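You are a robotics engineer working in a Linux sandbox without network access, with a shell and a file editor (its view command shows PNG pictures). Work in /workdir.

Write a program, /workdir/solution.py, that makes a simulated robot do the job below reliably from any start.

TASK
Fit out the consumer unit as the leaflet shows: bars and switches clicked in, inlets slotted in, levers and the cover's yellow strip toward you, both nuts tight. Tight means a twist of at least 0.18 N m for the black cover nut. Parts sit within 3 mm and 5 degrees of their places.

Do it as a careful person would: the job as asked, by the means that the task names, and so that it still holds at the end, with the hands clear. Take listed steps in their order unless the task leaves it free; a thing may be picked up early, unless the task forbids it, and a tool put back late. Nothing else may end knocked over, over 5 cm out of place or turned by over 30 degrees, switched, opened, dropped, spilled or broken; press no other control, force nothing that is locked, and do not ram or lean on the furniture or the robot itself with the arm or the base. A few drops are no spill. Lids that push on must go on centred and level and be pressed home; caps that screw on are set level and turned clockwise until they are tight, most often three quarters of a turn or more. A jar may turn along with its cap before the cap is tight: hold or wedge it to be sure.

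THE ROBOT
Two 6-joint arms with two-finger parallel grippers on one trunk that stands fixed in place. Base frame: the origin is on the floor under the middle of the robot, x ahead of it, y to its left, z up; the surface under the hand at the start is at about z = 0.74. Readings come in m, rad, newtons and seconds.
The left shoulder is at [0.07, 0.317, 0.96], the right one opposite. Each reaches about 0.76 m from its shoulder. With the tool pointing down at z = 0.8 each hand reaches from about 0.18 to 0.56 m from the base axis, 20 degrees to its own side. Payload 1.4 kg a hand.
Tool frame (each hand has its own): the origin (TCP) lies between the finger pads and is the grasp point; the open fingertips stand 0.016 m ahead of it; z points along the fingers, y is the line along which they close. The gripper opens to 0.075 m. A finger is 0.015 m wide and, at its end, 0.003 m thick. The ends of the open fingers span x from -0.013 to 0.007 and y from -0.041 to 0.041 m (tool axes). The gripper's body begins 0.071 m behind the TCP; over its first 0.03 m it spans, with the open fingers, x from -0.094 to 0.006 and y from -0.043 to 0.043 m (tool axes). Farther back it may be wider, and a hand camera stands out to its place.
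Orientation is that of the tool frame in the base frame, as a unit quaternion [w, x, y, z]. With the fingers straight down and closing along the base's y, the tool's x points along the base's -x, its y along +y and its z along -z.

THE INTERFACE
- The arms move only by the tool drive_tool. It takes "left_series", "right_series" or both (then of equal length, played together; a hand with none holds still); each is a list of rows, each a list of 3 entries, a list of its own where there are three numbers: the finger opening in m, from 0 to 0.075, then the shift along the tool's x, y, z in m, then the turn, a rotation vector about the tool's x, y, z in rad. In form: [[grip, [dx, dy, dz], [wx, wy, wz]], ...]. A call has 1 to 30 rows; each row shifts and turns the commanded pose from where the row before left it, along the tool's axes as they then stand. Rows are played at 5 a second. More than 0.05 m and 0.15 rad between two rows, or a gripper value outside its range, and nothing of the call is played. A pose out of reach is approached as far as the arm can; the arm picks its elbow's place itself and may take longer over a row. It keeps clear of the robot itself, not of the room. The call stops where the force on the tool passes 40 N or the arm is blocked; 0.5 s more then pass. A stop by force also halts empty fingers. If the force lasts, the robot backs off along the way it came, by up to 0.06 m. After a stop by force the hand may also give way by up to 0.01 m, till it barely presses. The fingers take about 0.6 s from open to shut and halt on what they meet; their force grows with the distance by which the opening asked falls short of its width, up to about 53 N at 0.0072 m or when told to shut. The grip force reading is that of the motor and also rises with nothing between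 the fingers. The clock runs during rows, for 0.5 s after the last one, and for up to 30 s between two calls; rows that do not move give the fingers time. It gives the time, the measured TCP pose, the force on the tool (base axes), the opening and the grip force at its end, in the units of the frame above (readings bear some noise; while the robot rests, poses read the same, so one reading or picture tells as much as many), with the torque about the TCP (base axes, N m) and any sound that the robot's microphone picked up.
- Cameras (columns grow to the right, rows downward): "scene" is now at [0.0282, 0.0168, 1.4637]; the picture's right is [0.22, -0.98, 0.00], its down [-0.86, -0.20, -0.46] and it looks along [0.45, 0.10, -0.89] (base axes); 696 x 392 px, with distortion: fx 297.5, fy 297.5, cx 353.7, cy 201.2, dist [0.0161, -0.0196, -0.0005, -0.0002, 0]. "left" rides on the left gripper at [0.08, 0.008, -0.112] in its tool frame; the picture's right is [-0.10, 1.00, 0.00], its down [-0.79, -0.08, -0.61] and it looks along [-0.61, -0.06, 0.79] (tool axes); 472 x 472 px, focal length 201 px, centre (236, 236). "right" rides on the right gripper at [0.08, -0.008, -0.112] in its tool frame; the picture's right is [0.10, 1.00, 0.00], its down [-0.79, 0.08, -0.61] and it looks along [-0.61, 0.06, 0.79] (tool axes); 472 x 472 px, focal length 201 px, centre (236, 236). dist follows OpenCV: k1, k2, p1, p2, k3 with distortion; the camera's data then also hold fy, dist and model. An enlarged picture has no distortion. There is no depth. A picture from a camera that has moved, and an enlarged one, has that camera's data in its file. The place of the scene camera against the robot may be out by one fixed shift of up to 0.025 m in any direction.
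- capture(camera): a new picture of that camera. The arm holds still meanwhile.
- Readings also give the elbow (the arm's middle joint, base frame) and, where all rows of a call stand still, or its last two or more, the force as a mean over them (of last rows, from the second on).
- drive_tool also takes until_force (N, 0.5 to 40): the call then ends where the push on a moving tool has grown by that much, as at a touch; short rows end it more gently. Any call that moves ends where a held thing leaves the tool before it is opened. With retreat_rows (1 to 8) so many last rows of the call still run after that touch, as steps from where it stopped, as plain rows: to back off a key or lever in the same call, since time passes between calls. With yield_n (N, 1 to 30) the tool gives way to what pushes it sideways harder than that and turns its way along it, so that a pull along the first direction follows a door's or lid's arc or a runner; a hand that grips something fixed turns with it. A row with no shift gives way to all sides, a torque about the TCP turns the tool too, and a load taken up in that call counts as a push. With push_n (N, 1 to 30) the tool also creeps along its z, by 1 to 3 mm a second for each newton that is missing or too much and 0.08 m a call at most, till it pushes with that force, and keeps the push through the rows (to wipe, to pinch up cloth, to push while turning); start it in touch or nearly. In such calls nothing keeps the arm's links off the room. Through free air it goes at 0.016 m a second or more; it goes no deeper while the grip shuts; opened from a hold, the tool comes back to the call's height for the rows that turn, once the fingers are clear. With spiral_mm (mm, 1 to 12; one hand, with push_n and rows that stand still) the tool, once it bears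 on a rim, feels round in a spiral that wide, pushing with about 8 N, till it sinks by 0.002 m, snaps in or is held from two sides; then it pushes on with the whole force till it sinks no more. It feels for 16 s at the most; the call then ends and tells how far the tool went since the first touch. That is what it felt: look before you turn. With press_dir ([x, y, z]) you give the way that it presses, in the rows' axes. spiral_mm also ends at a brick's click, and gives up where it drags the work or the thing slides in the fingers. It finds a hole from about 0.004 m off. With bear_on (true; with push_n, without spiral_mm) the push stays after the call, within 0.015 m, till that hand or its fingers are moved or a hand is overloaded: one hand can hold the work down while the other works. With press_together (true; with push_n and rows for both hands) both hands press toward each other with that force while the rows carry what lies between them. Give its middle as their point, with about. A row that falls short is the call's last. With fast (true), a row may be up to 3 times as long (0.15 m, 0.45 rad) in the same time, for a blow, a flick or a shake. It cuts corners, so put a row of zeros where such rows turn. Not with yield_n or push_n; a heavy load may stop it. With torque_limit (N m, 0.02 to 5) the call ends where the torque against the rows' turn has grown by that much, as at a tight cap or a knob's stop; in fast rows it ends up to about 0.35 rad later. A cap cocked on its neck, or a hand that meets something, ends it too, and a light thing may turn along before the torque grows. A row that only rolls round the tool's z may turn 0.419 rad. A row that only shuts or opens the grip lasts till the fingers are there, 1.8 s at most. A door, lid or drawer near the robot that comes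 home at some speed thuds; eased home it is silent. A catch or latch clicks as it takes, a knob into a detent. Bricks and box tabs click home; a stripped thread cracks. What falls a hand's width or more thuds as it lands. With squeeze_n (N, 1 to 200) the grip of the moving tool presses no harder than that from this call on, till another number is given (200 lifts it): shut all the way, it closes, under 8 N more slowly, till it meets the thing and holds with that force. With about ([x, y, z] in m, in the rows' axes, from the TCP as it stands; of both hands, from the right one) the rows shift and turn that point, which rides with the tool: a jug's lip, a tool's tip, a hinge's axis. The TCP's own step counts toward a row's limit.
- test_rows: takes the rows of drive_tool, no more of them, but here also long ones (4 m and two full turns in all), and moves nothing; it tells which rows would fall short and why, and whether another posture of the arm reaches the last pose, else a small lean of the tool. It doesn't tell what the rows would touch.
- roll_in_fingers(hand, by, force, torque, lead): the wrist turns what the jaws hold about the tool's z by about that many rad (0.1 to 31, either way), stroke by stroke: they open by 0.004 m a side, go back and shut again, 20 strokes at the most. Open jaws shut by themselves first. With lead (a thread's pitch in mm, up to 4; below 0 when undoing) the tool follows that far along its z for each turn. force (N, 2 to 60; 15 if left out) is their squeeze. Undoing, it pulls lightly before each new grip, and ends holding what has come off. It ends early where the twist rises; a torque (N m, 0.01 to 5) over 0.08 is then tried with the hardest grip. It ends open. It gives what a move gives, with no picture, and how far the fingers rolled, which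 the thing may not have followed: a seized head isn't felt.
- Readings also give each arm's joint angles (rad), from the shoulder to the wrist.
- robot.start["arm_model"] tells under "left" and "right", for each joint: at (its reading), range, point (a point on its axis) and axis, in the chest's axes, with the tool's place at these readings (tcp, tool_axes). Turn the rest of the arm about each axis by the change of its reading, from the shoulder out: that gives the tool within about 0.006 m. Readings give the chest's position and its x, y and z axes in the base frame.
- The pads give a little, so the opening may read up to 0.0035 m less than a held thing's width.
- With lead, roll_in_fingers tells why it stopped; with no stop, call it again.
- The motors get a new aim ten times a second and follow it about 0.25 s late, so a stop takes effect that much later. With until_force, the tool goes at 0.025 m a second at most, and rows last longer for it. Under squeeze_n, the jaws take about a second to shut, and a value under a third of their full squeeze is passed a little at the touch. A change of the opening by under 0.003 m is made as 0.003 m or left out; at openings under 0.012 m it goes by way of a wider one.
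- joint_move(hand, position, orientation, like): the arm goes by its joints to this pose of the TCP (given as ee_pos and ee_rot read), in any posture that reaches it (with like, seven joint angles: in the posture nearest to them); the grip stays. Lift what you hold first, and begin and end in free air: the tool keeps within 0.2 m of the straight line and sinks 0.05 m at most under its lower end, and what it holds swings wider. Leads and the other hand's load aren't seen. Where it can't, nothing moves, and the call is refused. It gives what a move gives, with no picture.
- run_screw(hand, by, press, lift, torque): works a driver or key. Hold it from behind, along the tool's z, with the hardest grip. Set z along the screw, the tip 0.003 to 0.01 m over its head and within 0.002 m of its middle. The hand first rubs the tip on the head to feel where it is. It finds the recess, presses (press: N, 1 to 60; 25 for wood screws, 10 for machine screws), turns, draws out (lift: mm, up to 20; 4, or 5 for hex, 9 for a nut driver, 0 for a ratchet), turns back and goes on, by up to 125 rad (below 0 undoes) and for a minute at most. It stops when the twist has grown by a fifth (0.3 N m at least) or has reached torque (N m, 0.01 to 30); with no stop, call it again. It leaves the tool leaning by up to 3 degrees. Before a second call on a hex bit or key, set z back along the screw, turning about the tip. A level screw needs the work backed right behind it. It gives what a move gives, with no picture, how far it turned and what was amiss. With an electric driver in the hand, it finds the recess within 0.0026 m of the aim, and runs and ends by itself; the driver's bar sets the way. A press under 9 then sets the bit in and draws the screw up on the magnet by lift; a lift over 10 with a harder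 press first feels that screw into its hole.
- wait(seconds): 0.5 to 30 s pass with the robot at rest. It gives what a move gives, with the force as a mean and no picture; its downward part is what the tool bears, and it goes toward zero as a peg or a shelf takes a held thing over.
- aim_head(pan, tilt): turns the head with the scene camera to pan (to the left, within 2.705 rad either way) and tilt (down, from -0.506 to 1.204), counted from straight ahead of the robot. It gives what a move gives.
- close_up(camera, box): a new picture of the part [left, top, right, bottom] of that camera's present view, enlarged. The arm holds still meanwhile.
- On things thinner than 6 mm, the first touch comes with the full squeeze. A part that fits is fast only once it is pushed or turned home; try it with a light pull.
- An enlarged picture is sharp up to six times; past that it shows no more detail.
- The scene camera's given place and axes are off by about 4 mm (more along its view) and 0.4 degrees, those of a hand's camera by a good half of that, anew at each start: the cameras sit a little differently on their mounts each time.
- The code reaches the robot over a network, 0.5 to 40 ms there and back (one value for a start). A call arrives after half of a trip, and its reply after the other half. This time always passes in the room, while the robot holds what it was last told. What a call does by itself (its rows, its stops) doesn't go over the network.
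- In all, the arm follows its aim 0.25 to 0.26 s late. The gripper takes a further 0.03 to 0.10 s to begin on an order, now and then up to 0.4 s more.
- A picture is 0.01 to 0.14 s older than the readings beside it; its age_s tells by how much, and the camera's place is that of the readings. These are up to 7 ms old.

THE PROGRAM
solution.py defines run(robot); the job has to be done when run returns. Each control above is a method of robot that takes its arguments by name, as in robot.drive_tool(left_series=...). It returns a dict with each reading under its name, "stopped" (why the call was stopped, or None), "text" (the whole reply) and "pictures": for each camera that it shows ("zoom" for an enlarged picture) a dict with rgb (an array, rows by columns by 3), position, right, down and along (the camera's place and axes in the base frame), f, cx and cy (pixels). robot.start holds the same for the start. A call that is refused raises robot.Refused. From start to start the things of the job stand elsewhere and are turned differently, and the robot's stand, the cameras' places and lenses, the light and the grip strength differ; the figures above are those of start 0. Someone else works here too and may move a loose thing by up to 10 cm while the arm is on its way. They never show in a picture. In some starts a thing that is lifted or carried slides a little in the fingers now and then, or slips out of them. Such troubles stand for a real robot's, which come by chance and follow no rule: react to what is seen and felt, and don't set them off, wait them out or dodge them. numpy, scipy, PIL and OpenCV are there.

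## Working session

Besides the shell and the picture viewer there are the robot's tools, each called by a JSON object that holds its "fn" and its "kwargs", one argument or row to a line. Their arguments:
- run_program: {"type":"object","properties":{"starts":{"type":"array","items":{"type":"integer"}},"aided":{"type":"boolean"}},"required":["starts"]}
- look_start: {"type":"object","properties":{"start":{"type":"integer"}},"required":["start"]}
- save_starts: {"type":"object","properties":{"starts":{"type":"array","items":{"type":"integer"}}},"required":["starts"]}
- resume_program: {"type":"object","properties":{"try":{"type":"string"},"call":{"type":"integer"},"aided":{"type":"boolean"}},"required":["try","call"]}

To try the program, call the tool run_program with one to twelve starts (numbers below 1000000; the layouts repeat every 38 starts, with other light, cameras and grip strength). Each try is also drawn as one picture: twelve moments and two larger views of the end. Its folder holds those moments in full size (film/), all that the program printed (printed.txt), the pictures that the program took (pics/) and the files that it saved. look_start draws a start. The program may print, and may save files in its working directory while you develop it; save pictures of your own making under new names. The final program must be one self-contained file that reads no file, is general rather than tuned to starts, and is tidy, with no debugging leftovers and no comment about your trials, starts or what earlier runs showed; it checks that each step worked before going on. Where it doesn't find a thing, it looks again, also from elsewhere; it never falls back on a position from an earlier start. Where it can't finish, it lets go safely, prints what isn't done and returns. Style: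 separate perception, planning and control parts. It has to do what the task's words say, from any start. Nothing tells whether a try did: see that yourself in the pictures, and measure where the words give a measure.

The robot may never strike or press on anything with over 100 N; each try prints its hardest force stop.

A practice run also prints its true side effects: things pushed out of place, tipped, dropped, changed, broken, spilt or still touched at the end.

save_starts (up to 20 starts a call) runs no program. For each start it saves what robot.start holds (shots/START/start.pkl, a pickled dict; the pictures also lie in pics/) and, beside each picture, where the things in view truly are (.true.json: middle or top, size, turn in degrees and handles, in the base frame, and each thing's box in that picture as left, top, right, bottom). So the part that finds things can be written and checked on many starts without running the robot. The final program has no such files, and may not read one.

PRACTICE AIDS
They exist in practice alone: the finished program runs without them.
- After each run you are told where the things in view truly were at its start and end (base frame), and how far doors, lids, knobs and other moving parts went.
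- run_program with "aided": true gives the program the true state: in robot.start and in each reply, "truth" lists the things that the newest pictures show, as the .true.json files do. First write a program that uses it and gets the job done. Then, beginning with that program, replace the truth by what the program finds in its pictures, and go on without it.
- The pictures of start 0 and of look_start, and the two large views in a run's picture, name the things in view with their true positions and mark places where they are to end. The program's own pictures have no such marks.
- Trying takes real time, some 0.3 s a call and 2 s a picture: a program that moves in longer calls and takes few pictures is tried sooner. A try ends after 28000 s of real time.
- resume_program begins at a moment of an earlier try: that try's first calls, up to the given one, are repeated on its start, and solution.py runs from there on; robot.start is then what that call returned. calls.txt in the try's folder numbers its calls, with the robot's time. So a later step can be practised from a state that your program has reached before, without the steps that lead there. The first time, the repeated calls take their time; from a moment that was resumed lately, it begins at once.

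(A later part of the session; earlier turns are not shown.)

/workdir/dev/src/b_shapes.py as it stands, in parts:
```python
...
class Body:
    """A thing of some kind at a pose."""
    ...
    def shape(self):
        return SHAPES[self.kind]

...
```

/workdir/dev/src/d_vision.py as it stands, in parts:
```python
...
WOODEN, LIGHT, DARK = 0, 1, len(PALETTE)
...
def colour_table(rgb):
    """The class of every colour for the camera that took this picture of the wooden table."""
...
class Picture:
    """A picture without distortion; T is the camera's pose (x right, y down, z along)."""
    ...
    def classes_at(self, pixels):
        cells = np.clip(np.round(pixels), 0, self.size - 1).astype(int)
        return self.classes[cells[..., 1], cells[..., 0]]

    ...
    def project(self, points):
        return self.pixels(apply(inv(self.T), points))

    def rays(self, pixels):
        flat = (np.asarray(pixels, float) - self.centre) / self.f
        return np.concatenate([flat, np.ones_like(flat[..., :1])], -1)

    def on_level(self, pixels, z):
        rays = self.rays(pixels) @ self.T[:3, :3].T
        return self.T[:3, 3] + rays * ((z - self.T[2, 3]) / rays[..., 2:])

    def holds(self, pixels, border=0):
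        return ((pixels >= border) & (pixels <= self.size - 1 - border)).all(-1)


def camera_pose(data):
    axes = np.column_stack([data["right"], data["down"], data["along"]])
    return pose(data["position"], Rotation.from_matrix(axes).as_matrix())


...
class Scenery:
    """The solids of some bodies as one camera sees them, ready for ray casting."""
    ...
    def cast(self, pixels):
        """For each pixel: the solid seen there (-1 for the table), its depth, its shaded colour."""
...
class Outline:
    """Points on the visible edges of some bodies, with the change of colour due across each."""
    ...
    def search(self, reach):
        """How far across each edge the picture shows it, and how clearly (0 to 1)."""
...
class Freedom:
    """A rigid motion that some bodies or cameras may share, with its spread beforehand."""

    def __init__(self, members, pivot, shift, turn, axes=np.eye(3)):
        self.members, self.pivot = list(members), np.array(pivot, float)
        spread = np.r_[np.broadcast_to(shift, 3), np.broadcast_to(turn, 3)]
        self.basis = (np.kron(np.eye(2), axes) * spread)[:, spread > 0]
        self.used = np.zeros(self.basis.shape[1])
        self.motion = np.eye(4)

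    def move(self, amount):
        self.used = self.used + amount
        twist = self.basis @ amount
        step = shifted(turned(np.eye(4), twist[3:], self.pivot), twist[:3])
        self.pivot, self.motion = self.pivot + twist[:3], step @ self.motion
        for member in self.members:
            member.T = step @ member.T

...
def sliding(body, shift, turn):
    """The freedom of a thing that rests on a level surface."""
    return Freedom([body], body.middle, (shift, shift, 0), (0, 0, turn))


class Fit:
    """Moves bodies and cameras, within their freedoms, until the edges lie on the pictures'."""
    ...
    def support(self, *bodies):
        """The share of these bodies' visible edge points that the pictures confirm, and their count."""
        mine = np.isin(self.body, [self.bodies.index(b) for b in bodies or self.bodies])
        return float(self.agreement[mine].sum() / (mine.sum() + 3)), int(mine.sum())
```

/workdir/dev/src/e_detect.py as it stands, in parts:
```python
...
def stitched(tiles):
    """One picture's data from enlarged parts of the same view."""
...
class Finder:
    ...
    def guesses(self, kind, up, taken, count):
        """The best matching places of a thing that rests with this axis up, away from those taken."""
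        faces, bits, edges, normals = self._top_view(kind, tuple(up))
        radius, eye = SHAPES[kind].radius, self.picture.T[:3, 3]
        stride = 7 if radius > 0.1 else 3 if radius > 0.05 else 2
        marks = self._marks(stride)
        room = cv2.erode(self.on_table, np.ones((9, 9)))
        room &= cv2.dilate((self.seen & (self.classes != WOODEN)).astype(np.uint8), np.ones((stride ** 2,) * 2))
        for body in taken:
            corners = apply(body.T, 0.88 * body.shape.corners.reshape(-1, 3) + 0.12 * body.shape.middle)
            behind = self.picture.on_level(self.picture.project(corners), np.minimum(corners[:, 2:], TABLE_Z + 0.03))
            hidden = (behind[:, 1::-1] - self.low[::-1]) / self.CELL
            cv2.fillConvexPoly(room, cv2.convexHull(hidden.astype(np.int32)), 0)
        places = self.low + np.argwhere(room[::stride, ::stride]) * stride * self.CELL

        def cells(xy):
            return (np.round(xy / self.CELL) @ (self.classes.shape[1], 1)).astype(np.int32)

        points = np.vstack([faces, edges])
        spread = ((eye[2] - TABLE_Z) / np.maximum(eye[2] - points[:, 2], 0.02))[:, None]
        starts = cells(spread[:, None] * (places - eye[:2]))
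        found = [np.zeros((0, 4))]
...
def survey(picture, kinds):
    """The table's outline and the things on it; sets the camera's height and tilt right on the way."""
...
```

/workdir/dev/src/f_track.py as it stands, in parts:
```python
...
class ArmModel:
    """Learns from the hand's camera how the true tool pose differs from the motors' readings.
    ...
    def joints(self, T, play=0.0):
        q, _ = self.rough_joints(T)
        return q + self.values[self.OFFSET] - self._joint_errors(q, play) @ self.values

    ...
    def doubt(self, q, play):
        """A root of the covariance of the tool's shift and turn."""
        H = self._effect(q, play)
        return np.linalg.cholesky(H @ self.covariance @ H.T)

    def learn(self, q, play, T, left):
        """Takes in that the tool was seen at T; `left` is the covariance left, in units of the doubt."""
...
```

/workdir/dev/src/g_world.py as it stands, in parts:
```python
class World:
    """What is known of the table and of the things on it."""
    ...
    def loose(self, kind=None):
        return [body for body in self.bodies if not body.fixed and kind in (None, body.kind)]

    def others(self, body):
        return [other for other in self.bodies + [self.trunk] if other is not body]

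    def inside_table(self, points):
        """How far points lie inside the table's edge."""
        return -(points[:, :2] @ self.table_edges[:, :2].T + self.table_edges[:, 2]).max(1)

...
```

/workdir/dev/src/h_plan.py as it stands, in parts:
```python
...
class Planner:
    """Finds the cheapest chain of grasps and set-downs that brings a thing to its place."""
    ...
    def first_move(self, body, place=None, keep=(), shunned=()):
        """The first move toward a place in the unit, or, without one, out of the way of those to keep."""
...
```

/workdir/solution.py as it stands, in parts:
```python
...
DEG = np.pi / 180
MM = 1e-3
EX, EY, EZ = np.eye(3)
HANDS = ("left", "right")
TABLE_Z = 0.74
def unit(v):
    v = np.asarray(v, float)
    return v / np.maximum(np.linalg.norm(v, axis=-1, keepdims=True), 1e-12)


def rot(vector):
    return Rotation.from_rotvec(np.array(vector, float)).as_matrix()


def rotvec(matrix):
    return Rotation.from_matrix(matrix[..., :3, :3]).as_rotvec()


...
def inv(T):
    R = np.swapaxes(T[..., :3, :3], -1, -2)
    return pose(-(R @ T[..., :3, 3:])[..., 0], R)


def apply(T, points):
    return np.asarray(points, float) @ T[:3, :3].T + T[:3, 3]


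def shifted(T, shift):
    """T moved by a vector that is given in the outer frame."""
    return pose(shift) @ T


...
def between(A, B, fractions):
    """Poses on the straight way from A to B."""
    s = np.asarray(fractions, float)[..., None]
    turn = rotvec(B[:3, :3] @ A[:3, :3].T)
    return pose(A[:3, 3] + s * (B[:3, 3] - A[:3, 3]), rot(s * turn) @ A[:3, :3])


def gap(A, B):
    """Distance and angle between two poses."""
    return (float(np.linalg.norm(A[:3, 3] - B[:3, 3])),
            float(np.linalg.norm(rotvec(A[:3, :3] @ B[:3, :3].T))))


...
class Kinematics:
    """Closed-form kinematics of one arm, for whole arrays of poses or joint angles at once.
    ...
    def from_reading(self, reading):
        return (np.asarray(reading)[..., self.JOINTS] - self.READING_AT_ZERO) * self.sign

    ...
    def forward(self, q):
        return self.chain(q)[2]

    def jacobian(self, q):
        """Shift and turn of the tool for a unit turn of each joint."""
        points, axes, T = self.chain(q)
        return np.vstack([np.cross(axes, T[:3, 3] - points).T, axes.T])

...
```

```bash
cd /workdir/dev; python3 - <<'EOF'
p='src/e_detect.py'; s=open(p).read()
a=s.index("            corners = apply(body.T, 0.88"); b=s.index("        places = self.low")
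s=s[:a]+'''            corners = apply(body.T, body.shape.corners)
            behind = self.picture.on_level(self.picture.project(corners), np.minimum(corners[..., 2:], TABLE_Z + 0.03))
            for hidden in (behind[..., 1::-1] - self.low[::-1]) / self.CELL:
                cv2.fillConvexPoly(room, cv2.convexHull(np.clip(hidden, -3000, 3000).astype(np.int32)), 0)
'''+s[b:]
open(p,'w').write(s)
p='src/d_vision.py'; s=open(p).read()
s=s.replace('''    def __init__(self, members, pivot, shift, turn, axes=np.eye(3)):
        self.members, self.pivot = list(members), np.array(pivot, float)
        spread = np.r_[np.broadcast_to(shift, 3), np.broadcast_to(turn, 3)]
        self.basis = (np.kron(np.eye(2), axes) * spread)[:, spread > 0]
        self.used = np.zeros(self.basis.shape[1])
        self.motion = np.eye(4)
''','''    def __init__(self, members, pivot, shift=0, turn=0, axes=np.eye(3), basis=None):
        self.members, self.pivot = list(members), np.array(pivot, float)
        spread = np.r_[np.broadcast_to(shift, 3), np.broadcast_to(turn, 3)]
        self.basis = (np.kron(np.eye(2), axes) * spread)[:, spread > 0] if basis is None else basis
        self.used = np.zeros(self.basis.shape[1])
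''').replace("self.pivot, self.motion = self.pivot + twist[:3], step @ self.motion","self.pivot = self.pivot + twist[:3]")
open(p,'w').write(s)
EOF
cat >> src/f_track.py <<'EOF'


def align_roughly(picture, freedom, world, carried):
    """Moves a badly known camera until the picture shows wood where the table is bare."""
    grid = np.mgrid[4:picture.size[0]:14, 4:picture.size[1]:14].reshape(2, -1).T.astype(float)
    scenery = Scenery(picture, carried + world.bodies)
    solid, depth, _ = scenery.cast(grid)
    on_things = scenery.body[solid] >= len(carried)
    things = apply(picture.T, picture.rays(grid[on_things]) * depth[on_things, None])
    wood = picture.on_level(grid[solid < 0], TABLE_Z)
    wood = wood[world.inside_table(wood) > 0][::2]
    random = np.random.default_rng(0)
    mean, covariance = np.zeros(6), np.eye(6)
    for _ in range(6):
        amounts = random.multivariate_normal(mean, covariance, 1000)
        twists = amounts @ freedom.basis.T
        moved = (np.vstack([things, wood]) - freedom.pivot - twists[:, None, :3]) @ rot(twists[:, 3:]) + freedom.pivot
        wooden = picture.classes_at(picture.project(moved)) == WOODEN
        score = wooden[:, len(things):].sum(1) - wooden[:, :len(things)].sum(1) - 0.3 * (amounts ** 2).sum(1)
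        best = amounts[np.argsort(-score)[:50]]
        mean, covariance = best.mean(0), np.cov(best.T)
    freedom.move(best[0])
EOF
cat > src/i_arm.py <<'EOF'


# ======================================================================================
# Control: one arm
# ======================================================================================


class Trouble(Exception):
    """A step did not work as planned."""


class Arm:
    """Drives one arm to true poses in spite of its friction, and keeps track of what it holds."""
    ROW_SHIFT, ROW_TURN = 0.04, 0.12
    CLEAR_VIEW = (88, 0, 384, 296)  # the part of the hand camera's view above the gripper's body

    def __init__(self, robot, hand):
        self.robot, self.hand, start = robot, hand, robot.start
        self.kinematics = Kinematics(hand, start["arm_model"][hand], np.array(start["chest position"]))
        self.model = ArmModel(self.kinematics)
        self.q, self.play = self.kinematics.from_reading(start[hand + "_joint angles"]), np.zeros(6)
        self.note(start)
        self.mount = inv(self.read_pose) @ camera_pose(start["pictures"][hand])
        self.command, self.grip = self.q, OPEN
        self.lag = np.outer(SIDES, (0.007, 0.016, 0.012, 0.011, 0.01, 0.008))
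        self.colours = None
        self.held, self.hold = None, np.eye(4)

    def note(self, reply):
        q = self.kinematics.from_reading(reply[self.hand + "_joint angles"])
        self.model.moved(q - self.q)
        self.q, self.reply = q, reply
        self.opening = reply[self.hand + "_gripper_width"]
        self.force = np.array(reply[self.hand + "_wrist_force"])
        rotation = Rotation.from_quat(np.roll(reply[self.hand + "_ee_rot"], -1))
        self.read_pose = pose(reply[self.hand + "_ee_pos"], rotation.as_matrix())

    @property
    def pose(self):
        return self.model.tool(self.q, self.play)

    def jump(self, q):
        """Goes to these joint angles by the robot's own way; only for free air."""
        T = self.kinematics.forward(q)
        quaternion = np.roll(Rotation.from_matrix(T[:3, :3]).as_quat(), 1)
        self.play = np.clip(self.play + (q - self.q) / ArmModel.HALF_PLAY, -1, 1)
        self.note(self.robot.joint_move(hand=self.hand, position=T[:3, 3].tolist(), orientation=quaternion.tolist()))
        self.command = np.array(q)

    def send(self, commands, **options):
        """Plays commanded joint angles as rows of the tool."""
        poses = self.kinematics.forward(np.vstack([self.command, commands]))
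        rows = []
        for before, after in zip(poses, poses[1:]):
            distance, angle = gap(before, after)
            count = int(max(distance / 0.049, angle / 0.148)) + 1
            parts = between(before, after, np.linspace(0, 1, count + 1))
            rows += [[float(self.grip), step[:3, 3].tolist(), rotvec(step).tolist()] for step in inv(parts[:-1]) @ parts[1:]]
        for first in range(0, len(rows), 30):
            self.note(self.robot.drive_tool(**{self.hand + "_series": rows[first:first + 30]}, **options))
            if self.reply["stopped"]:
                self.command = self.q
                raise Trouble("the %s arm was stopped: %s" % (self.hand, self.reply["stopped"]))
        self.command = commands[-1]

    def follow(self, way, speed=1.0):
        """Brings the joints' readings along a way, easing in and out and leading them by their friction."""
        way = np.vstack([self.q, way])
        poses = self.kinematics.forward(way)
        lengths = [max(np.divide(gap(a, b), (self.ROW_SHIFT, self.ROW_TURN))) for a, b in zip(poses, poses[1:])]
        along = np.cumsum([0] + lengths)
        count = int(1.3 * along[-1] / speed) + 3
        stops = along[-1] * (1 - np.cos(np.linspace(0, np.pi, count + 1))) / 2
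        rows = np.column_stack([np.interp(stops, along, joint) for joint in way.T])
        middle, half = self.lag.mean(0), (self.lag[1] - self.lag[0]) / 2
        lead, commands = np.clip((self.command - self.q - middle) / half, -1, 1), []
        for before, after in zip(rows, rows[1:]):
            lead = np.clip(lead + (after - before) / 0.0008, -1, 1)
            self.play = np.clip(self.play + (after - before) / ArmModel.HALF_PLAY, -1, 1)
            commands.append(after + middle + half * lead)
        self.send(commands)
        short = rows[-1] - self.q
        self.play = np.clip(self.play - short / ArmModel.HALF_PLAY * (np.abs(self.q - rows[0]) < 0.006), -1, 1)
        log("follow", self.hand, rows[0], rows[-1], self.q, self.command, lead, len(commands))
        self.lag += np.clip(short, -0.01, 0.01) * (0.35 + 0.25 * np.outer(SIDES, lead)) * (np.abs(lead) == 1)
        self.lag = self.lag.mean(0) + np.outer(SIDES, np.clip((self.lag[1] - self.lag[0]) / 2, 0.003, 0.03))

    def joints_for(self, T):
        """The readings at which the tool gets to T from here, with the play taken up on the way."""
        change = self.model.joints(T, self.play) - self.q
        return self.model.joints(T, np.where(np.abs(change) > 0.001, np.sign(change), self.play))

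    def move(self, T, speed=0.3):
        """Brings the tool to T in a straight line."""
        count = int(gap(self.pose, T)[0] / 0.015) + 1
        way = [self.joints_for(step) for step in between(self.pose, T, np.arange(1, count + 1) / count)]
        self.follow(np.clip(way, self.kinematics.low + 0.02, self.kinematics.high - 0.02), speed)

    def set_grip(self, opening, **options):
        self.grip = min(opening, OPEN)
        self.send([self.command], **options)

    def fingers(self):
        T = self.pose
        return [Body("finger " + name, T @ pose(side * self.opening / 2 * EY)) for name, side in zip("-+", SIDES)]

    def picture(self, wide=False):
        if wide:
            data = self.robot.capture(camera=self.hand)["pictures"][self.hand]
            data = dict(data, rgb=data["rgb"][:self.CLEAR_VIEW[3]])
        else:
            data = self.robot.close_up(camera=self.hand, box=list(self.CLEAR_VIEW))["pictures"]["zoom"]
        if self.colours is None:
            self.colours = colour_table(data["rgb"])
        return Picture(data, self.colours, self.pose @ self.mount)

    def find_own_fingers(self):
        """Corrects where the camera sits on the gripper."""
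        picture = self.picture(wide=True)
        fit = Fit([picture], self.fingers(), [Freedom([picture], picture.T[:3, 3], 3 * MM)], (), (12, 6, 3, 3), 400)
        say("mount", self.hand, ((inv(self.pose) @ picture.T - self.mount)[:3, 3] / MM), fit.support())
        if fit.support()[0] > 0.5:
            self.mount = inv(self.pose) @ picture.T

    def look(self, world, wide=False):
        """Measures the tool, what it holds and the loose things near it; gives the picture and its fit."""
        picture = self.picture(wide)
        start, root, hold = self.pose, self.model.doubt(self.q, self.play), self.hold
        seen = [body for body in world.bodies if body.kind != "leaflet"
                and np.linalg.norm(body.middle - start[:3, 3]) < body.shape.radius + (0.45 if wide else 0.25)
                and picture.holds(picture.project(apply(body.T, body.shape.points[:100]))).sum() > 8]
        before = [body.T for body in seen]
        for rough in (np.linalg.norm(root[3:]) > 0.025, True):
            picture.T = start @ self.mount
            for body, T in zip(seen, before):
                body.T = T
            fingers, held = self.fingers(), [self.held] * bool(self.held)
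            own = Freedom([picture] + fingers + held, start[:3, 3], basis=root)
            for body in held:
                body.T = start @ hold
            if rough:
                align_roughly(picture, own, world, fingers + held)
            freedoms = [own] + [sliding(body, 2 * MM, 2 * DEG) for body in seen if not body.fixed]
            freedoms += [Freedom([body], own.pivot, (3 * MM, MM, 3 * MM), (2 * DEG, 5 * DEG, 2 * DEG), start[:3, :3]) for body in held]
            fit = Fit([picture], seen + held or [world.unit], freedoms, fingers + [b for b in world.bodies if b.kind == "leaflet"], (12, 6, 3))
            if rough or fit.support()[0] > 0.5:
                break
        fit.picture = picture
        if fit.support()[0] > 0.4:
            tool = picture.T @ inv(self.mount)
            self.model.learn(self.q, self.play, tool, np.linalg.inv(fit.information)[:6, :6])
            if self.held:
                self.hold = inv(tool) @ self.held.T
        show(self, fit, start, rough)
        return fit
EOF
cat > devlib.py <<'EOF'

import time, pickle, os, traceback
cv2.setNumThreads(1)
np.set_printoptions(precision=1,suppress=True,linewidth=200,floatmode='fixed')
_LOG=[]; _F=open('log.txt','w'); _T0=time.time(); _N=[0]
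os.makedirs('v',exist_ok=True)
def log(*a): _LOG.append(a)
def say(*a):
    print('%4.0f'%(time.time()-_T0),*[('%.2f'%x if isinstance(x,(float,np.floating)) else '(%.2f,%d)'%x if isinstance(x,tuple) and len(x)==2 and isinstance(x[1],int) else x) for x in a],file=_F,flush=True)
def keep(pic,outline=None):
    _N[0]+=1; s=2 if pic.rgb.shape[1]<800 else 1
    im=cv2.resize(np.ascontiguousarray(pic.rgb[:,:,::-1]),None,fx=s,fy=s,interpolation=cv2.INTER_CUBIC)
    if outline is not None and len(outline.pixels):
        off,cl=outline.search(3)
        for (u,v),o,c in zip(outline.pixels,off,cl):
            cv2.circle(im,(int(((u+.5)*s-.5)*16),int(((v+.5)*s-.5)*16)),18,(0,255,0) if abs(o)<1.2 and c>0.3 else ((0,255,255) if c>0.3 else (0,0,255)),-1,cv2.LINE_AA,4)
    cv2.imwrite('v/%03d.jpg'%_N[0],im,[1,80]); return '#%d'%_N[0]
def show(arm,fit,start,rough):
    T=arm.pose
    say('  look',keep(fit.picture,fit.outlines[0]),arm.hand[0],fit.support(),'R'*int(rough),'corr',(T[:3,3]-start[:3,3])/MM,'%.1f'%(gap(T,start)[1]/DEG),*(['held',fit.support(arm.held)] if arm.held else []))
def finish(): pickle.dump(_LOG,open('log.pkl','wb'))
EOF
cat > exp6.py <<'EOF'

def park_q(h): return np.array([(115 if h=='left' else -115)*DEG,0.05,0.2,1.3,0,0])
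def scene_picture(robot):
    robot.aim_head(pan=0,tilt=1.05)
    p=Picture(robot.capture(camera='scene')['pictures']['scene'],None)
    tiles=[]
    v0,v1=np.clip(p.project([[0.9,0,0.81],[0.15,0,0.74]])[:,1],0,392); ys=np.linspace(v0,v1,4).astype(int)
    for j in range(3):
        for i in range(4): tiles.append(robot.close_up(camera='scene',box=[174*i,int(ys[j]),174*i+174,int(ys[j+1])])['pictures']['zoom'])
    m=stitched(tiles); return Picture(m,colour_table(m['rgb']))
KINDS=['earth bar']+['neutral bar']*2+['inlet']*4+['main switch']+['leakage switch']*2+['breaker']*6+['cover']+['nut']*2
def calibrate(arm,world):
    s=1 if arm.hand=='left' else -1
    for k,q in enumerate([(-.5,.05,.3,1.2,0,0),(-.75,.25,.2,1.1,.0,1.3),(-.3,.2,.3,.9,-.4,-1.2),(0.1,.0,.55,.5,0,-.3),(-.7,.3,.2,.9,.45,.5)]):
        q=np.array(q)*[s,1,1,1,s,s]
        if k==0: arm.jump(q); arm.find_own_fingers()
        else: arm.follow([q])
        say('cal',arm.pose[:3,3]/MM); arm.look(world,True)
def err(arm,place):
    D=inv(place)@arm.pose@arm.hold; return np.r_[D[:3,3]/MM,rotvec(D)/DEG]
def travel(arm,T):
    up=lambda T:np.clip(arm.model.joints(shifted(T,EZ*max(0,0.90-T[2,3]))),arm.kinematics.low+.03,arm.kinematics.high-.03)
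    arm.follow(np.vstack([np.linspace(up(arm.pose),up(T),8),arm.model.joints(T)]))
def run(robot):
  try:
    arms={h:Arm(robot,h) for h in HANDS}
    for h in HANDS: arms[h].jump(park_q(h))
    pic=scene_picture(robot); W=World(*survey(pic,KINDS)); say('survey',len(W.bodies),keep(pic,Outline(pic,W.bodies)))
    arm=arms['left']; calibrate(arm,W)
    P=Planner(W,{h:arms[h].model for h in HANDS})
    for kind,p,mouth in [('inlet',(-28,INLET_Y,FLOOR),24),('breaker',(-1.5*PITCH,0,RAIL_SEAT),6),('breaker',(-.5*PITCH,0,RAIL_SEAT),6)]:
        place=W.unit.T@pose(np.array(p)*MM)
        m,b=min([(m,b) for b in W.loose(kind) for m in [P.first_move(b,place)] if m and m.hand=='left'],key=lambda o:o[0].cost)
        say(kind,m.cost,m.final,b.middle/MM); G=inv(b.T)@m.pick; place=m.target
        arm.grip=m.width+0.012; travel(arm,shifted(m.pick,EZ*.05)); arm.look(W)
        for i in range(2): arm.move(b.T@G); say('at',(inv(b.T@G)@arm.pose)[:3,3]/MM)
        arm.look(W)
        arm.set_grip(0); say(arm.reply['text']); arm.held=b; W.bodies.remove(b); arm.hold=inv(arm.pose)@b.T
        arm.move(shifted(arm.pose,EZ*.05)); arm.look(W); say('hold',(arm.hold@G)[:3,3]/MM,rotvec(arm.hold@G)/DEG,arm.opening/MM)
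        side=W.unit.T[:3,0]*0.004*(kind=='breaker')
        travel(arm,shifted(place@inv(arm.hold),EZ*.08+side)); arm.look(W)
        arm.move(shifted(place@inv(arm.hold),EZ*(mouth+10)*MM+side)); arm.look(W); say('err',err(arm,place))
        for i in range(4):
            arm.move(shifted(place@inv(arm.hold),EZ*(mouth+4)*MM)); say('err',err(arm,place)); arm.look(W); say('err',err(arm,place))
        arm.move(place@inv(arm.hold),0.1); arm.look(W); say('seat',err(arm,place),arm.force)
        J=arm.kinematics.jacobian(arm.q); c0=arm.command; Kq=np.array([80,80,80,10,10,10.])
        for F in (4,8,12,16,20,24,28,0):
            arm.send(np.linspace(arm.command,c0+J[:3].T@(-F*EZ)/Kq,3)[1:]); t=arm.reply['text']
            tau=J.T@np.r_[arm.force,arm.reply['left_ft_torque']]
            say('press',F,err(arm,place),arm.force,'dq',(arm.command-arm.q)*1e3,'tau',tau,[l for l in t.split('\n') if 'ound' in l or 'click' in l]); log('press',arm.command-arm.q,tau)
            if F in (12,28,0): arm.look(W); say('err',err(arm,place))
        arm.set_grip(m.width+0.008); b.T=arm.pose@arm.hold; arm.held=None; W.bodies.append(b); arm.move(shifted(arm.pose,EZ*.04)); f=arm.look(W)
        Fit([f.picture],[b],[Freedom([b],b.middle,2*MM,2*DEG)],W.others(b)[:-1]+arm.fingers()); D=inv(place)@b.T; say('final',D[:3,3]/MM,rotvec(D)/DEG); b.fixed=True
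  except Exception: say(traceback.format_exc()); say(arm.reply['text'])
  finish()
EOF
cat > build.sh <<'EOF'
#!/bin/bash
# usage: build.sh [exp file]   (dev build with logging)
cd /workdir; cat dev/src/*.py dev/devlib.py ${1:+dev/$1} > solution.py; python3 -m py_compile solution.py; rm -rf __pycache__
EOF
chmod +x build.sh; ./build.sh exp6.py
```

```text
(no output)
```

{"fn": "run_program", "kwargs": {
  "starts": [38]
}}

```text
start 38: the program ran to its end; ended at 137 s after 136 calls; force stops 0; side effects: none; picture: runs/010_start38/film.png
truly, at the start (base frame, m): cable inlet middle [0.425, 0.303, 0.758], turned 15.0 degrees; cable inlet middle [0.506, -0.029, 0.758], turned -53.0 degrees; cable inlet middle [0.258, 0.074, 0.758], turned -127.0 degrees; cable inlet middle [0.305, 0.14, 0.758], turned -113.0 degrees; white front cover middle [0.497, -0.259, 0.763], turned 166.0 degrees; red main switch middle [0.189, 0.457, 0.758], turned 89.0 degrees; blue earth leakage switch middle [0.651, 0.478, 0.758], turned 16.0 degrees; narrow circuit breaker middle [0.495, 0.404, 0.776], turned -50.0 degrees; narrow circuit breaker middle [0.344, 0.549, 0.776], turned -86.0 degrees; narrow circuit breaker middle [0.303, 0.475, 0.776], turned -78.0 degrees; blue earth leakage switch middle [0.537, 0.286, 0.758], turned -164.0 degrees; narrow circuit breaker middle [0.334, 0.437, 0.776], turned -79.0 degrees; narrow circuit breaker middle [0.35, 0.391, 0.776], turned -83.0 degrees; narrow circuit breaker middle [0.279, 0.309, 0.776], turned -94.0 degrees; green earth bar middle [0.189, 0.551, 0.746], turned -145.0 degrees; blue neutral bar middle [0.451, 0.605, 0.746], turned -13.0 degrees
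truly, at the end (base frame, m): cable inlet middle [0.425, 0.303, 0.758], turned 15.0 degrees; cable inlet middle [0.506, -0.029, 0.758], turned -53.0 degrees; cable inlet middle [0.496, 0.182, 0.776], turned -78.0 degrees; cable inlet middle [0.305, 0.14, 0.758], turned -113.0 degrees; white front cover middle [0.497, -0.259, 0.763], turned 166.0 degrees; narrow circuit breaker middle [0.495, 0.404, 0.776], turned -50.0 degrees; narrow circuit breaker middle [0.344, 0.549, 0.776], turned -86.0 degrees; blue earth leakage switch middle [0.537, 0.286, 0.758], turned -164.0 degrees; narrow circuit breaker middle [0.422, 0.145, 0.783], turned -78.0 degrees; narrow circuit breaker middle [0.418, 0.163, 0.783], turned -78.0 degrees; green earth bar middle [0.189, 0.551, 0.746], turned -145.0 degrees; blue neutral bar middle [0.23, 0.198, 0.746], turned 47.0 degrees; leaflet middle [0.759, 0.088, 0.873], turned -84.0 degrees
```

```bash
cd /workdir; cat $(ls -d runs/*/ | tail -1)log.txt | cut -c1-260
```

```text
  14 survey 20 #1
  19 mount left [ 1.1 -0.2 -1.8] (0.95,150)
  19 cal [277.3 183.1 955.0]
  20   look #2 l (0.86,1763) R corr [-2.2 14.0  1.0] 3.2
  23 cal [326.3 122.7 923.5]
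  24   look #3 l (0.82,1412) R corr [-1.1  0.9 -2.1] 0.7
  29 cal [348.0 118.6 949.0]
  29   look #4 l (0.82,1550)  corr [-1.1  2.6 -0.9] 0.2
  31 cal [401.2 342.0 923.8]
  32   look #5 l (0.88,1535)  corr [-0.1 -0.7  0.1] 0.2
  34 cal [374.8 164.6 929.3]
  35   look #6 l (0.85,1134)  corr [-0.1  0.3 -0.2] 0.2
  36 inlet 1.07 True [257.0  94.4 758.0]
  40   look #7 l (0.82,658)  corr [0.6 0.3 0.4] 0.1
  41 at [-0.8 -0.7  0.0]
  42 at [ 0.1 -0.4  1.3]
  42   look #8 l (0.77,240)  corr [-0.1  0.4  0.3] 0.0
  43 clock: 42.8
left_ee_pos: [0.2627, 0.0868, 0.768]
left_ee_rot: [-0.007, 0.892, 0.45, -0.029]
left_wrist_force: [0.1, -0.5, 1.5]
left_mean force: [-0.01, -0.82, 0.83]
left_ft_torque: [-0.02, 0.06, 0.03]
left_gripper_width: 0.0132
left_gripper_force: 53.6
left_joint angles: [0.923, 0.471, 0.0, 2.166, 0.529, 1.517, -1.285]
left_elbow: [0.1439, 0.189, 1.1948]
right_ee_pos: [-0.0407, -0.5221, 0.9796]
right_ee_rot: [0.01, 0.843, 0.537, -0.006]
right_wrist_force: [1.3, 3.3, -1.3]
right_mean force: [1.22, 2.54, -1.48]
right_ft_torque: [0.0, -0.03, -0.06]
right_gripper_width: 0.0749
right_gripper_force: 0.0
right_joint angles: [-2.004, 0.04, 0.0, 1.784, 1.297, 1.56, 0.003]
right_elbow: [0.0472, -0.3281, 1.224]
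left joints allow a turn about the tool's z of: [0.698, -3.491]
chest position: [-0.0, -0.0001, 0.96]
chest axes: [[1.0, 0.0, 0.0], [0.0, 1.0, 0.0], [0.0, 0.0, 1.0]]
head pan, tilt: [0.0, 1.051]
  46   look #9 l (0.86,658)  corr [0.2 0.2 0.0] 0.2 held (0.79,93)
  46 hold [-1.8  0.2 -0.2] [ 0.4 -1.3 -0.8] 13.20
  51   look #10 l (0.80,525)  corr [-0.1 -0.5  0.6] 0.3 held (0.77,99)
  54   look #11 l (0.81,494)  corr [-0.8  0.2 -0.4] 0.1 held (0.81,104)
  54 err [ 1.0  0.6 36.1  0.4 -0.3 -0.2]
  55 err [-1.9 -1.3 25.5 -0.2  0.2  0.1]
  56   look #12 l (0.79,521)  corr [0.9 0.4 0.2] 0.2 held (0.78,97)
  56 err [-2.3 -0.2 25.9 -0.1  0.4  0.1]
  57 err [-0.1  0.6 29.0 -0.1  0.1  0.1]
  57   look #13 l (0.80,503)  corr [-0.4  0.1 -0.6] 0.1 held (0.80,100)
  57 err [-0.1  0.3 28.4 -0.1 -0.0  0.2]
  59 err [ 0.6  0.5 27.5  0.2 -0.0 -0.2]
  59   look #14 l (0.79,508)  corr [-0.4 -0.3 -0.2] 0.1 held (0.79,97)
  59 err [ 0.9 -0.0 27.3  0.3  0.1 -0.4]
  61 err [ 0.6 -0.9 27.2 -0.3  0.0  0.0]
  62   look #15 l (0.80,509)  corr [0.4 0.7 0.3] 0.1 held (0.81,104)
  62 err [ 0.1 -0.5 27.6 -0.2 -0.1 -0.5]
  65   look #16 l (0.81,514)  corr [0.3 0.3 0.6] 0.1 held (0.80,105)
  65 seat [ 0.2  2.0 22.7  0.1 -0.3  0.9] [ 0.0 -0.6  9.1]
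  67 press 4 [ 0.3  2.4 22.4  0.4 -0.2  1.1] [ 0.4  0.0 13.8] dq [  0.8  68.0  35.8 -66.0  -8.9  -1.3] tau [ 0.0 -5.9 -2.9  0.4  0.4  0.0] []
  68 press 8 [ 0.2  1.4 21.8  0.3 -0.3  1.1] [ 0.0 -0.3 18.3] dq [  0.8  90.5  42.5 -75.8 -19.7  -0.8] tau [-0.2 -7.8 -3.9  0.5  0.6  0.1] []
  69 press 12 [-0.2  1.6 21.4  0.1 -0.2  1.1] [-2.9  0.4 21.4] dq [ -0.2 109.1  57.2 -89.6 -32.6  -0.3] tau [-0.3 -8.7 -3.6  1.3  0.6  0.0] []
  69   look #17 l (0.79,511)  corr [ 0.5 -0.2  0.8] 0.2 held (0.77,104)
  69 err [ 0.1  2.2 22.1  0.4  0.0  1.0]
  70 press 16 [ 0.2  1.3 21.5  0.2  0.1  0.9] [-2.1 -1.1 24.1] dq [   0.8  130.6   65.9 -100.4  -45.4    0.1] tau [ -0.8 -10.0  -4.6   1.1   0.5  -0.1] []
  72 press 20 [-0.1  0.6 20.2 -0.0  0.2  0.9] [-3.6  0.1 28.2] dq [   0.8  147.2   80.6 -115.2  -58.2    0.6] tau [ -0.5 -11.5  -4.9   1.7   0.8  -0.1] []
  73 press 24 [-1.2 -3.1 15.4 -0.7  0.6  0.8] [-2.1  0.6 30.8] dq [   2.8  162.7   82.3 -124.0  -71.0    1.1] tau [ -0.1 -12.8  -5.8   1.5   1.1   0.0] []
  74 press 28 [-2.1 -2.9 14.9 -0.7  0.6  0.9] [ 0.1 -1.5 34.0] dq [   0.8  184.3   91.0 -132.8  -83.8    1.6] tau [ -0.8 -14.7  -7.4   0.8   0.9   0.1] []
  75   look #18 l (0.35,541) R corr [0.0 0.0 0.0] 0.0 held (0.78,90)
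  75 err [-2.1 -2.9 14.9 -0.7  0.6  0.9]
  77 press 0 [ 0.2  2.7 23.2  0.6  0.4  0.8] [-3.8 -0.3 11.0] dq [  2.8  44.4  30.1 -61.2  -3.1  -1.8] tau [-0.7 -4.2 -1.3  1.1  0.0 -0.1] []
  77   look #19 l (0.80,520)  corr [-0.7 -0.1 -0.6] 0.0 held (0.76,104)
  77 err [ 0.1  1.8 22.7  0.4  0.6  0.6]
  79   look #20 l (0.75,555)  corr [ 0.4 -0.5  0.1] 0.1
  80 final [-1.3  1.0  2.4] [0.8 1.1 0.7]
  80 breaker 1.03 True [278.6 328.9 776.5]
  84   look #21 l (0.86,1011)  corr [ 0.2 -0.0 -0.1] 0.1
  85 at [ 0.3 -0.4 -0.1]
  86 at [-0.5  2.1 -2.5]
  86   look #22 l (0.87,758)  corr [ 0.1  0.2 -0.5] 0.1
  88 clock: 79.1
left_ee_pos: [0.2801, 0.3117, 0.805]
left_ee_rot: [-0.023, 0.726, 0.688, -0.002]
left_wrist_force: [1.9, 0.9, -0.5]
left_mean force: [2.2, 0.35, 0.12]
left_ft_torque: [-0.04, 0.07, -0.04]
left_gripper_width: 0.0439
left_gripper_force: 52.9
left_joint angles: [0.166, 0.117, 0.0, 2.478, 0.585, 1.595, -1.459]
left_elbow: [0.1101, 0.2921, 1.2221]
right_ee_pos: [-0.0407, -0.5221, 0.9796]
right_ee_rot: [0.01, 0.843, 0.537, -0.006]
right_wrist_force: [1.8, 2.8, -1.9]
right_mean force: [1.5, 2.44, -1.43]
right_ft_torque: [-0.06, -0.05, -0.03]
right_gripper_width: 0.0749
right_gripper_force: 0.0
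right_joint angles: [-2.004, 0.04, 0.0, 1.784, 1.297, 1.56, 0.003]
right_elbow: [0.0472, -0.3281, 1.224]
left joints allow a turn about the tool's z of: [0.524, -3.84]
chest position: [-0.0, -0.0001, 0.96]
chest axes: [[1.0, 0.0, 0.0], [0.0, 1.0, 0.0], [0.0, 0.0, 1.0]]
head pan, tilt: [0.0, 1.051]
  90   look #23 l (0.87,835)  corr [ 0.5 -0.0  0.3] 0.1 held (0.86,116)
  90 hold [ 0.4 -0.4  2.4] [ 0.3 -0.1 -0.5] 43.90
  94   look #24 l (0.75,876)  corr [-0.2  0.0 -0.6] 0.1 held (0.81,75)
  97   look #25 l (0.68,672)  corr [ 0.1  0.8 -0.1] 0.1 held (0.81,74)
  97 err [ 3.4  0.1 14.8 -0.2 -0.0  0.0]
  98 err [ 0.9  0.1  9.1  0.1 -0.1  0.0]
  98   look #26 l (0.67,646)  corr [-0.7 -0.2 -0.4] 0.0 held (0.83,74)
  98 err [ 0.7 -0.7  8.7  0.0  0.1 -0.1]
  99 err [-0.0 -0.3  9.9 -0.2  0.1  0.1]
 100   look #27 l (0.68,657)  corr [-0.4 -0.4  0.2] 0.1 held (0.82,74)
 100 err [ 0.4 -0.7 10.1 -0.2 -0.0  0.1]
 101 err [-0.9  0.3  8.9 -0.0  0.0  0.1]
 102   look #28 l (0.69,659)  corr [ 0.5 -0.2 -0.3] 0.1 held (0.83,73)
 102 err [-0.5  0.9  8.6  0.0 -0.0  0.1]
 103 err [-0.6 -1.0  8.6 -0.1  0.2  0.1]
 103   look #29 l (0.67,608)  corr [ 0.4  0.1 -0.3] 0.1 held (0.85,73)
 103 err [-0.5 -0.5  8.3  0.0  0.1  0.1]
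 105   look #30 l (0.67,610)  corr [-0.2 -0.2  0.1] 0.1 held (0.83,73)
 105 seat [ 0.0 -0.3  1.4  0.0  0.2 -0.2] [ 0.1  0.2 -0.4]
 107 press 4 [ 0.6 -0.9 -0.2 -0.2  0.1 -0.4] [0.1 0.7 6.1] dq [ -1.0  20.9  21.3 -24.6 -19.3   2.6] tau [ 0.3 -2.2 -1.1  0.2  0.3 -0.0] []
 108 press 8 [ 0.5 -1.0  0.2 -0.2  0.0 -0.4] [ 0.6 -0.2 10.2] dq [ -1.0  40.9  28.8 -38.6 -34.7   2.9] tau [ 0.0 -3.8 -2.1  0.2  0.4  0.0] []
 109 press 12 [ 0.4 -1.4 -0.5 -0.3  0.1 -0.5] [ 1.0 -0.8 13.6] dq [ -1.0  57.0  38.3 -53.7 -49.1   2.2] tau [-0.2 -5.1 -3.0  0.2  0.5  0.0] []
 109   look #31 l (0.67,602)  corr [1.0 0.3 0.9] 0.2 held (0.85,73)
 109 err [ 0.3 -0.1  0.4 -0.1  0.1 -0.6]
 110 press 16 [-0.1 -0.8 -0.8 -0.3  0.1 -0.6] [ 1.0  0.7 16.6] dq [ -1.0  73.0  45.8 -66.7 -64.5   2.5] tau [ 0.5 -6.1 -3.4  0.5  0.6 -0.0] []
 111 press 20 [ 0.2 -1.1 -1.0 -0.3  0.0 -0.7] [-0.9  0.7 21.1] dq [ -1.0  91.0  55.3 -81.7 -77.9   0.7] tau [ 0.2 -7.4 -3.6  1.1  0.7 -0.1] []
 112 press 24 [ 0.1 -1.4 -1.4 -0.4  0.1 -0.7] [ 0.1  0.4 24.9] dq [ -1.0 108.0  64.8 -96.8 -93.3   1.0] tau [ 0.2 -8.8 -4.5  1.1  0.8 -0.1] []
 113 press 28 [-1.9 -2.9 -2.7 -0.7  0.3 -0.6] [-0.9  1.2 29.4] dq [  -3.0  124.1   71.3 -113.8 -108.7    1.3] tau [  0.3 -10.8  -5.5   1.0   1.1  -0.0] []
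 114   look #32 l (0.51,590)  corr [ 0.7 -0.2 -0.3] 0.1 held (0.84,73)
 114 err [-1.6 -2.3 -3.0 -0.7  0.4 -0.5]
 115 press 0 [-0.2  0.7  0.2 -0.1  0.4 -0.5] [-3.7  1.7  2.9] dq [ -1.0   0.9  13.8 -11.6  -7.9   1.4] tau [-0.0 -1.0  0.4  0.6 -0.0 -0.0] []
 116   look #33 l (0.67,605)  corr [-0.7  0.0 -0.5] 0.0 held (0.83,73)
 116 err [-0.2  0.1 -0.2 -0.1  0.3 -0.6]
 118   look #34 l (0.74,868)  corr [ 0.1  0.3 -0.4] 0.1
 118 final [-0.0  0.1 -0.4] [ 0.1  0.2 -0.6]
 119 breaker 1.12 True [350.2 411.2 776.5]
 122   look #35 l (0.88,1011)  corr [-0.1 -0.4  0.1] 0.1
 123 at [-0.5  0.3 -1.5]
 124 at [ 0.4 -1.0  0.4]
 124   look #36 l (0.89,784)  corr [ 0.4 -0.5  0.3] 0.1
 126 clock: 112.1
left_ee_pos: [0.348, 0.3909, 0.802]
left_ee_rot: [-0.028, 0.655, 0.755, -0.014]
left_wrist_force: [1.4, -0.8, 4.0]
left_mean force: [-0.27, -0.53, 2.65]
left_ft_torque: [-0.11, -0.12, -0.02]
left_gripper_width: 0.0439
left_gripper_force: 52.9
left_joint angles: [-0.145, 0.387, 0.0, 2.129, 0.682, 1.595, -1.574]
left_elbow: [0.179, 0.3171, 1.2042]
right_ee_pos: [-0.0407, -0.5221, 0.9797]
right_ee_rot: [0.011, 0.843, 0.537, -0.007]
right_wrist_force: [1.6, 2.2, -2.0]
right_mean force: [1.64, 2.4, -1.76]
right_ft_torque: [0.0, -0.06, -0.03]
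right_gripper_width: 0.0749
right_gripper_force: 0.0
right_joint angles: [-2.004, 0.04, 0.0, 1.784, 1.297, 1.56, 0.003]
right_elbow: [0.0472, -0.3281, 1.224]
left joints allow a turn about the tool's z of: [0.349, -3.84]
chest position: [-0.0001, -0.0001, 0.96]
chest axes: [[1.0, 0.0, 0.0001], [0.0, 1.0, 0.0001], [-0.0001, -0.0001, 1.0]]
head pan, tilt: [0.0, 1.051]
 129   look #37 l (0.89,960)  corr [ 0.3 -0.1  0.2] 0.1 held (0.89,115)
 129 hold [ 0.3 -0.2 -0.5] [-0.2 -0.1 -0.2] 43.90
 133   look #38 l (0.74,940)  corr [-1.0 -0.2 -0.2] 0.1 held (0.82,76)
 136   look #39 l (0.69,684)  corr [-0.3 -0.4 -0.2] 0.1 held (0.85,73)
 136 err [ 5.2 -0.3 14.6  0.1 -0.2 -0.3]
 138 err [ 0.7  0.3  8.7 -0.1  0.0 -0.1]
 138   look #40 l (0.67,673)  corr [-0.0  0.3 -0.1] 0.0 held (0.86,72)
 138 err [ 0.3  0.5  8.5 -0.0  0.2 -0.1]
 140 err [ 0.2 -0.2  6.6 -0.1 -0.1 -0.1]
 140   look #41 l (0.68,663)  corr [ 0.1  0.0 -0.3] 0.0 held (0.86,70)
 140 err [ 0.2 -0.1  6.3 -0.1 -0.1 -0.1]
 142 err [ 0.9  2.2 10.1  0.2 -0.1  0.1]
 142   look #42 l (0.68,666)  corr [ 0.0 -0.5 -0.2] 0.0 held (0.88,70)
 142 err [ 1.5  2.1 10.0  0.1 -0.3 -0.0]
 143 err [ 1.1  0.5 10.6  0.1 -0.2  0.1]
 144   look #43 l (0.68,667)  corr [-0.1  0.6 -0.1] 0.1 held (0.86,72)
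 144 err [ 0.6  0.5 10.5  0.0 -0.2  0.2]
 146   look #44 l (0.68,678)  corr [-0.1 -0.0 -0.1] 0.0 held (0.88,67)
 146 seat [ 0.7 -0.2  0.7  0.1  0.1 -0.3] [-0.9  0.5  1.0]
 147 press 4 [ 1.0  0.2  0.5  0.2  0.0 -0.3] [ 2.3 -0.8  4.5] dq [ -3.0  17.2  25.7 -27.5  -3.5   9.1] tau [ 0.1 -2.0 -1.7 -0.4  0.1  0.1] []
 148 press 8 [ 1.7 -0.3  0.4  0.0 -0.2 -0.3] [ 1.5 -0.7 10.1] dq [ -3.0  35.7  35.2 -44.3 -14.2   9.6] tau [ 0.0 -4.0 -2.5 -0.0  0.3  0.0] []
 149 press 12 [ 0.8 -1.3 -1.6 -0.1 -0.1 -0.4] [ 1.2  0.8 12.8] dq [ -3.0  52.3  38.6 -56.1 -28.9   9.1] tau [ 0.5 -4.8 -2.6  0.5  0.1  0.0] []
 150   look #45 l (0.66,644)  corr [1.1 0.4 0.9] 0.2 held (0.85,47)
 150 err [ 0.2  0.1 -0.7  0.1  0.3 -0.4]
 151 press 16 [ 0.9  0.4 -0.5  0.0  0.1 -0.5] [-1.4  1.9 18.8] dq [ -4.0  70.9  50.0 -72.9 -40.6   7.6] tau [ 0.5 -6.8 -3.0  1.1  0.5 -0.1] []
 152 press 20 [ 0.5 -0.3 -1.3 -0.1  0.2 -0.5] [-2.5  1.7 19.3] dq [ -4.0  87.5  59.5 -90.7 -55.3   8.1] tau [ 0.3 -6.9 -2.8  1.4  0.6 -0.1] []
 153 press 24 [ 0.0 -1.1 -1.8 -0.2  0.3 -0.4] [-2.2  1.9 23.8] dq [  -4.0  106.0   66.9 -107.5  -70.0   10.5] tau [ 0.3 -8.5 -3.6  1.6  0.7 -0.1] []
 154 press 28 [-0.7 -2.6 -2.8 -0.4  0.4 -0.5] [ 1.1  1.1 27.2] dq [  -3.0  124.6   71.4 -123.2  -84.7    9.0] tau [  0.6 -10.1  -5.2   1.1   1.0   0.1] []
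 155   look #46 l (0.59,634)  corr [ 2.1 -0.5  0.7] 0.1 held (0.85,47)
 155 err [ 0.4 -0.6 -2.1 -0.3  0.2 -0.6]
 156 press 0 [ 0.2  3.2  1.0  0.3  0.1 -0.4] [ 2.1 -1.0 -0.1] dq [-6.0 -1.4 12.3 -6.7 11.2  5.6] tau [ 0.0 -0.4 -0.8 -0.6 -0.1  0.0] []
 157   look #47 l (0.45,663) R corr [-0.4  0.2 -0.4] 0.1 held (0.84,68)
 157 err [ 0.1  2.9  0.5  0.3  0.3 -0.6]
 159   look #48 l (0.73,880)  corr [-0.9 -0.2 -0.5] 0.0
 159 final [ 0.1  0.2 -0.2] [ 0.1  0.2 -0.2]
```

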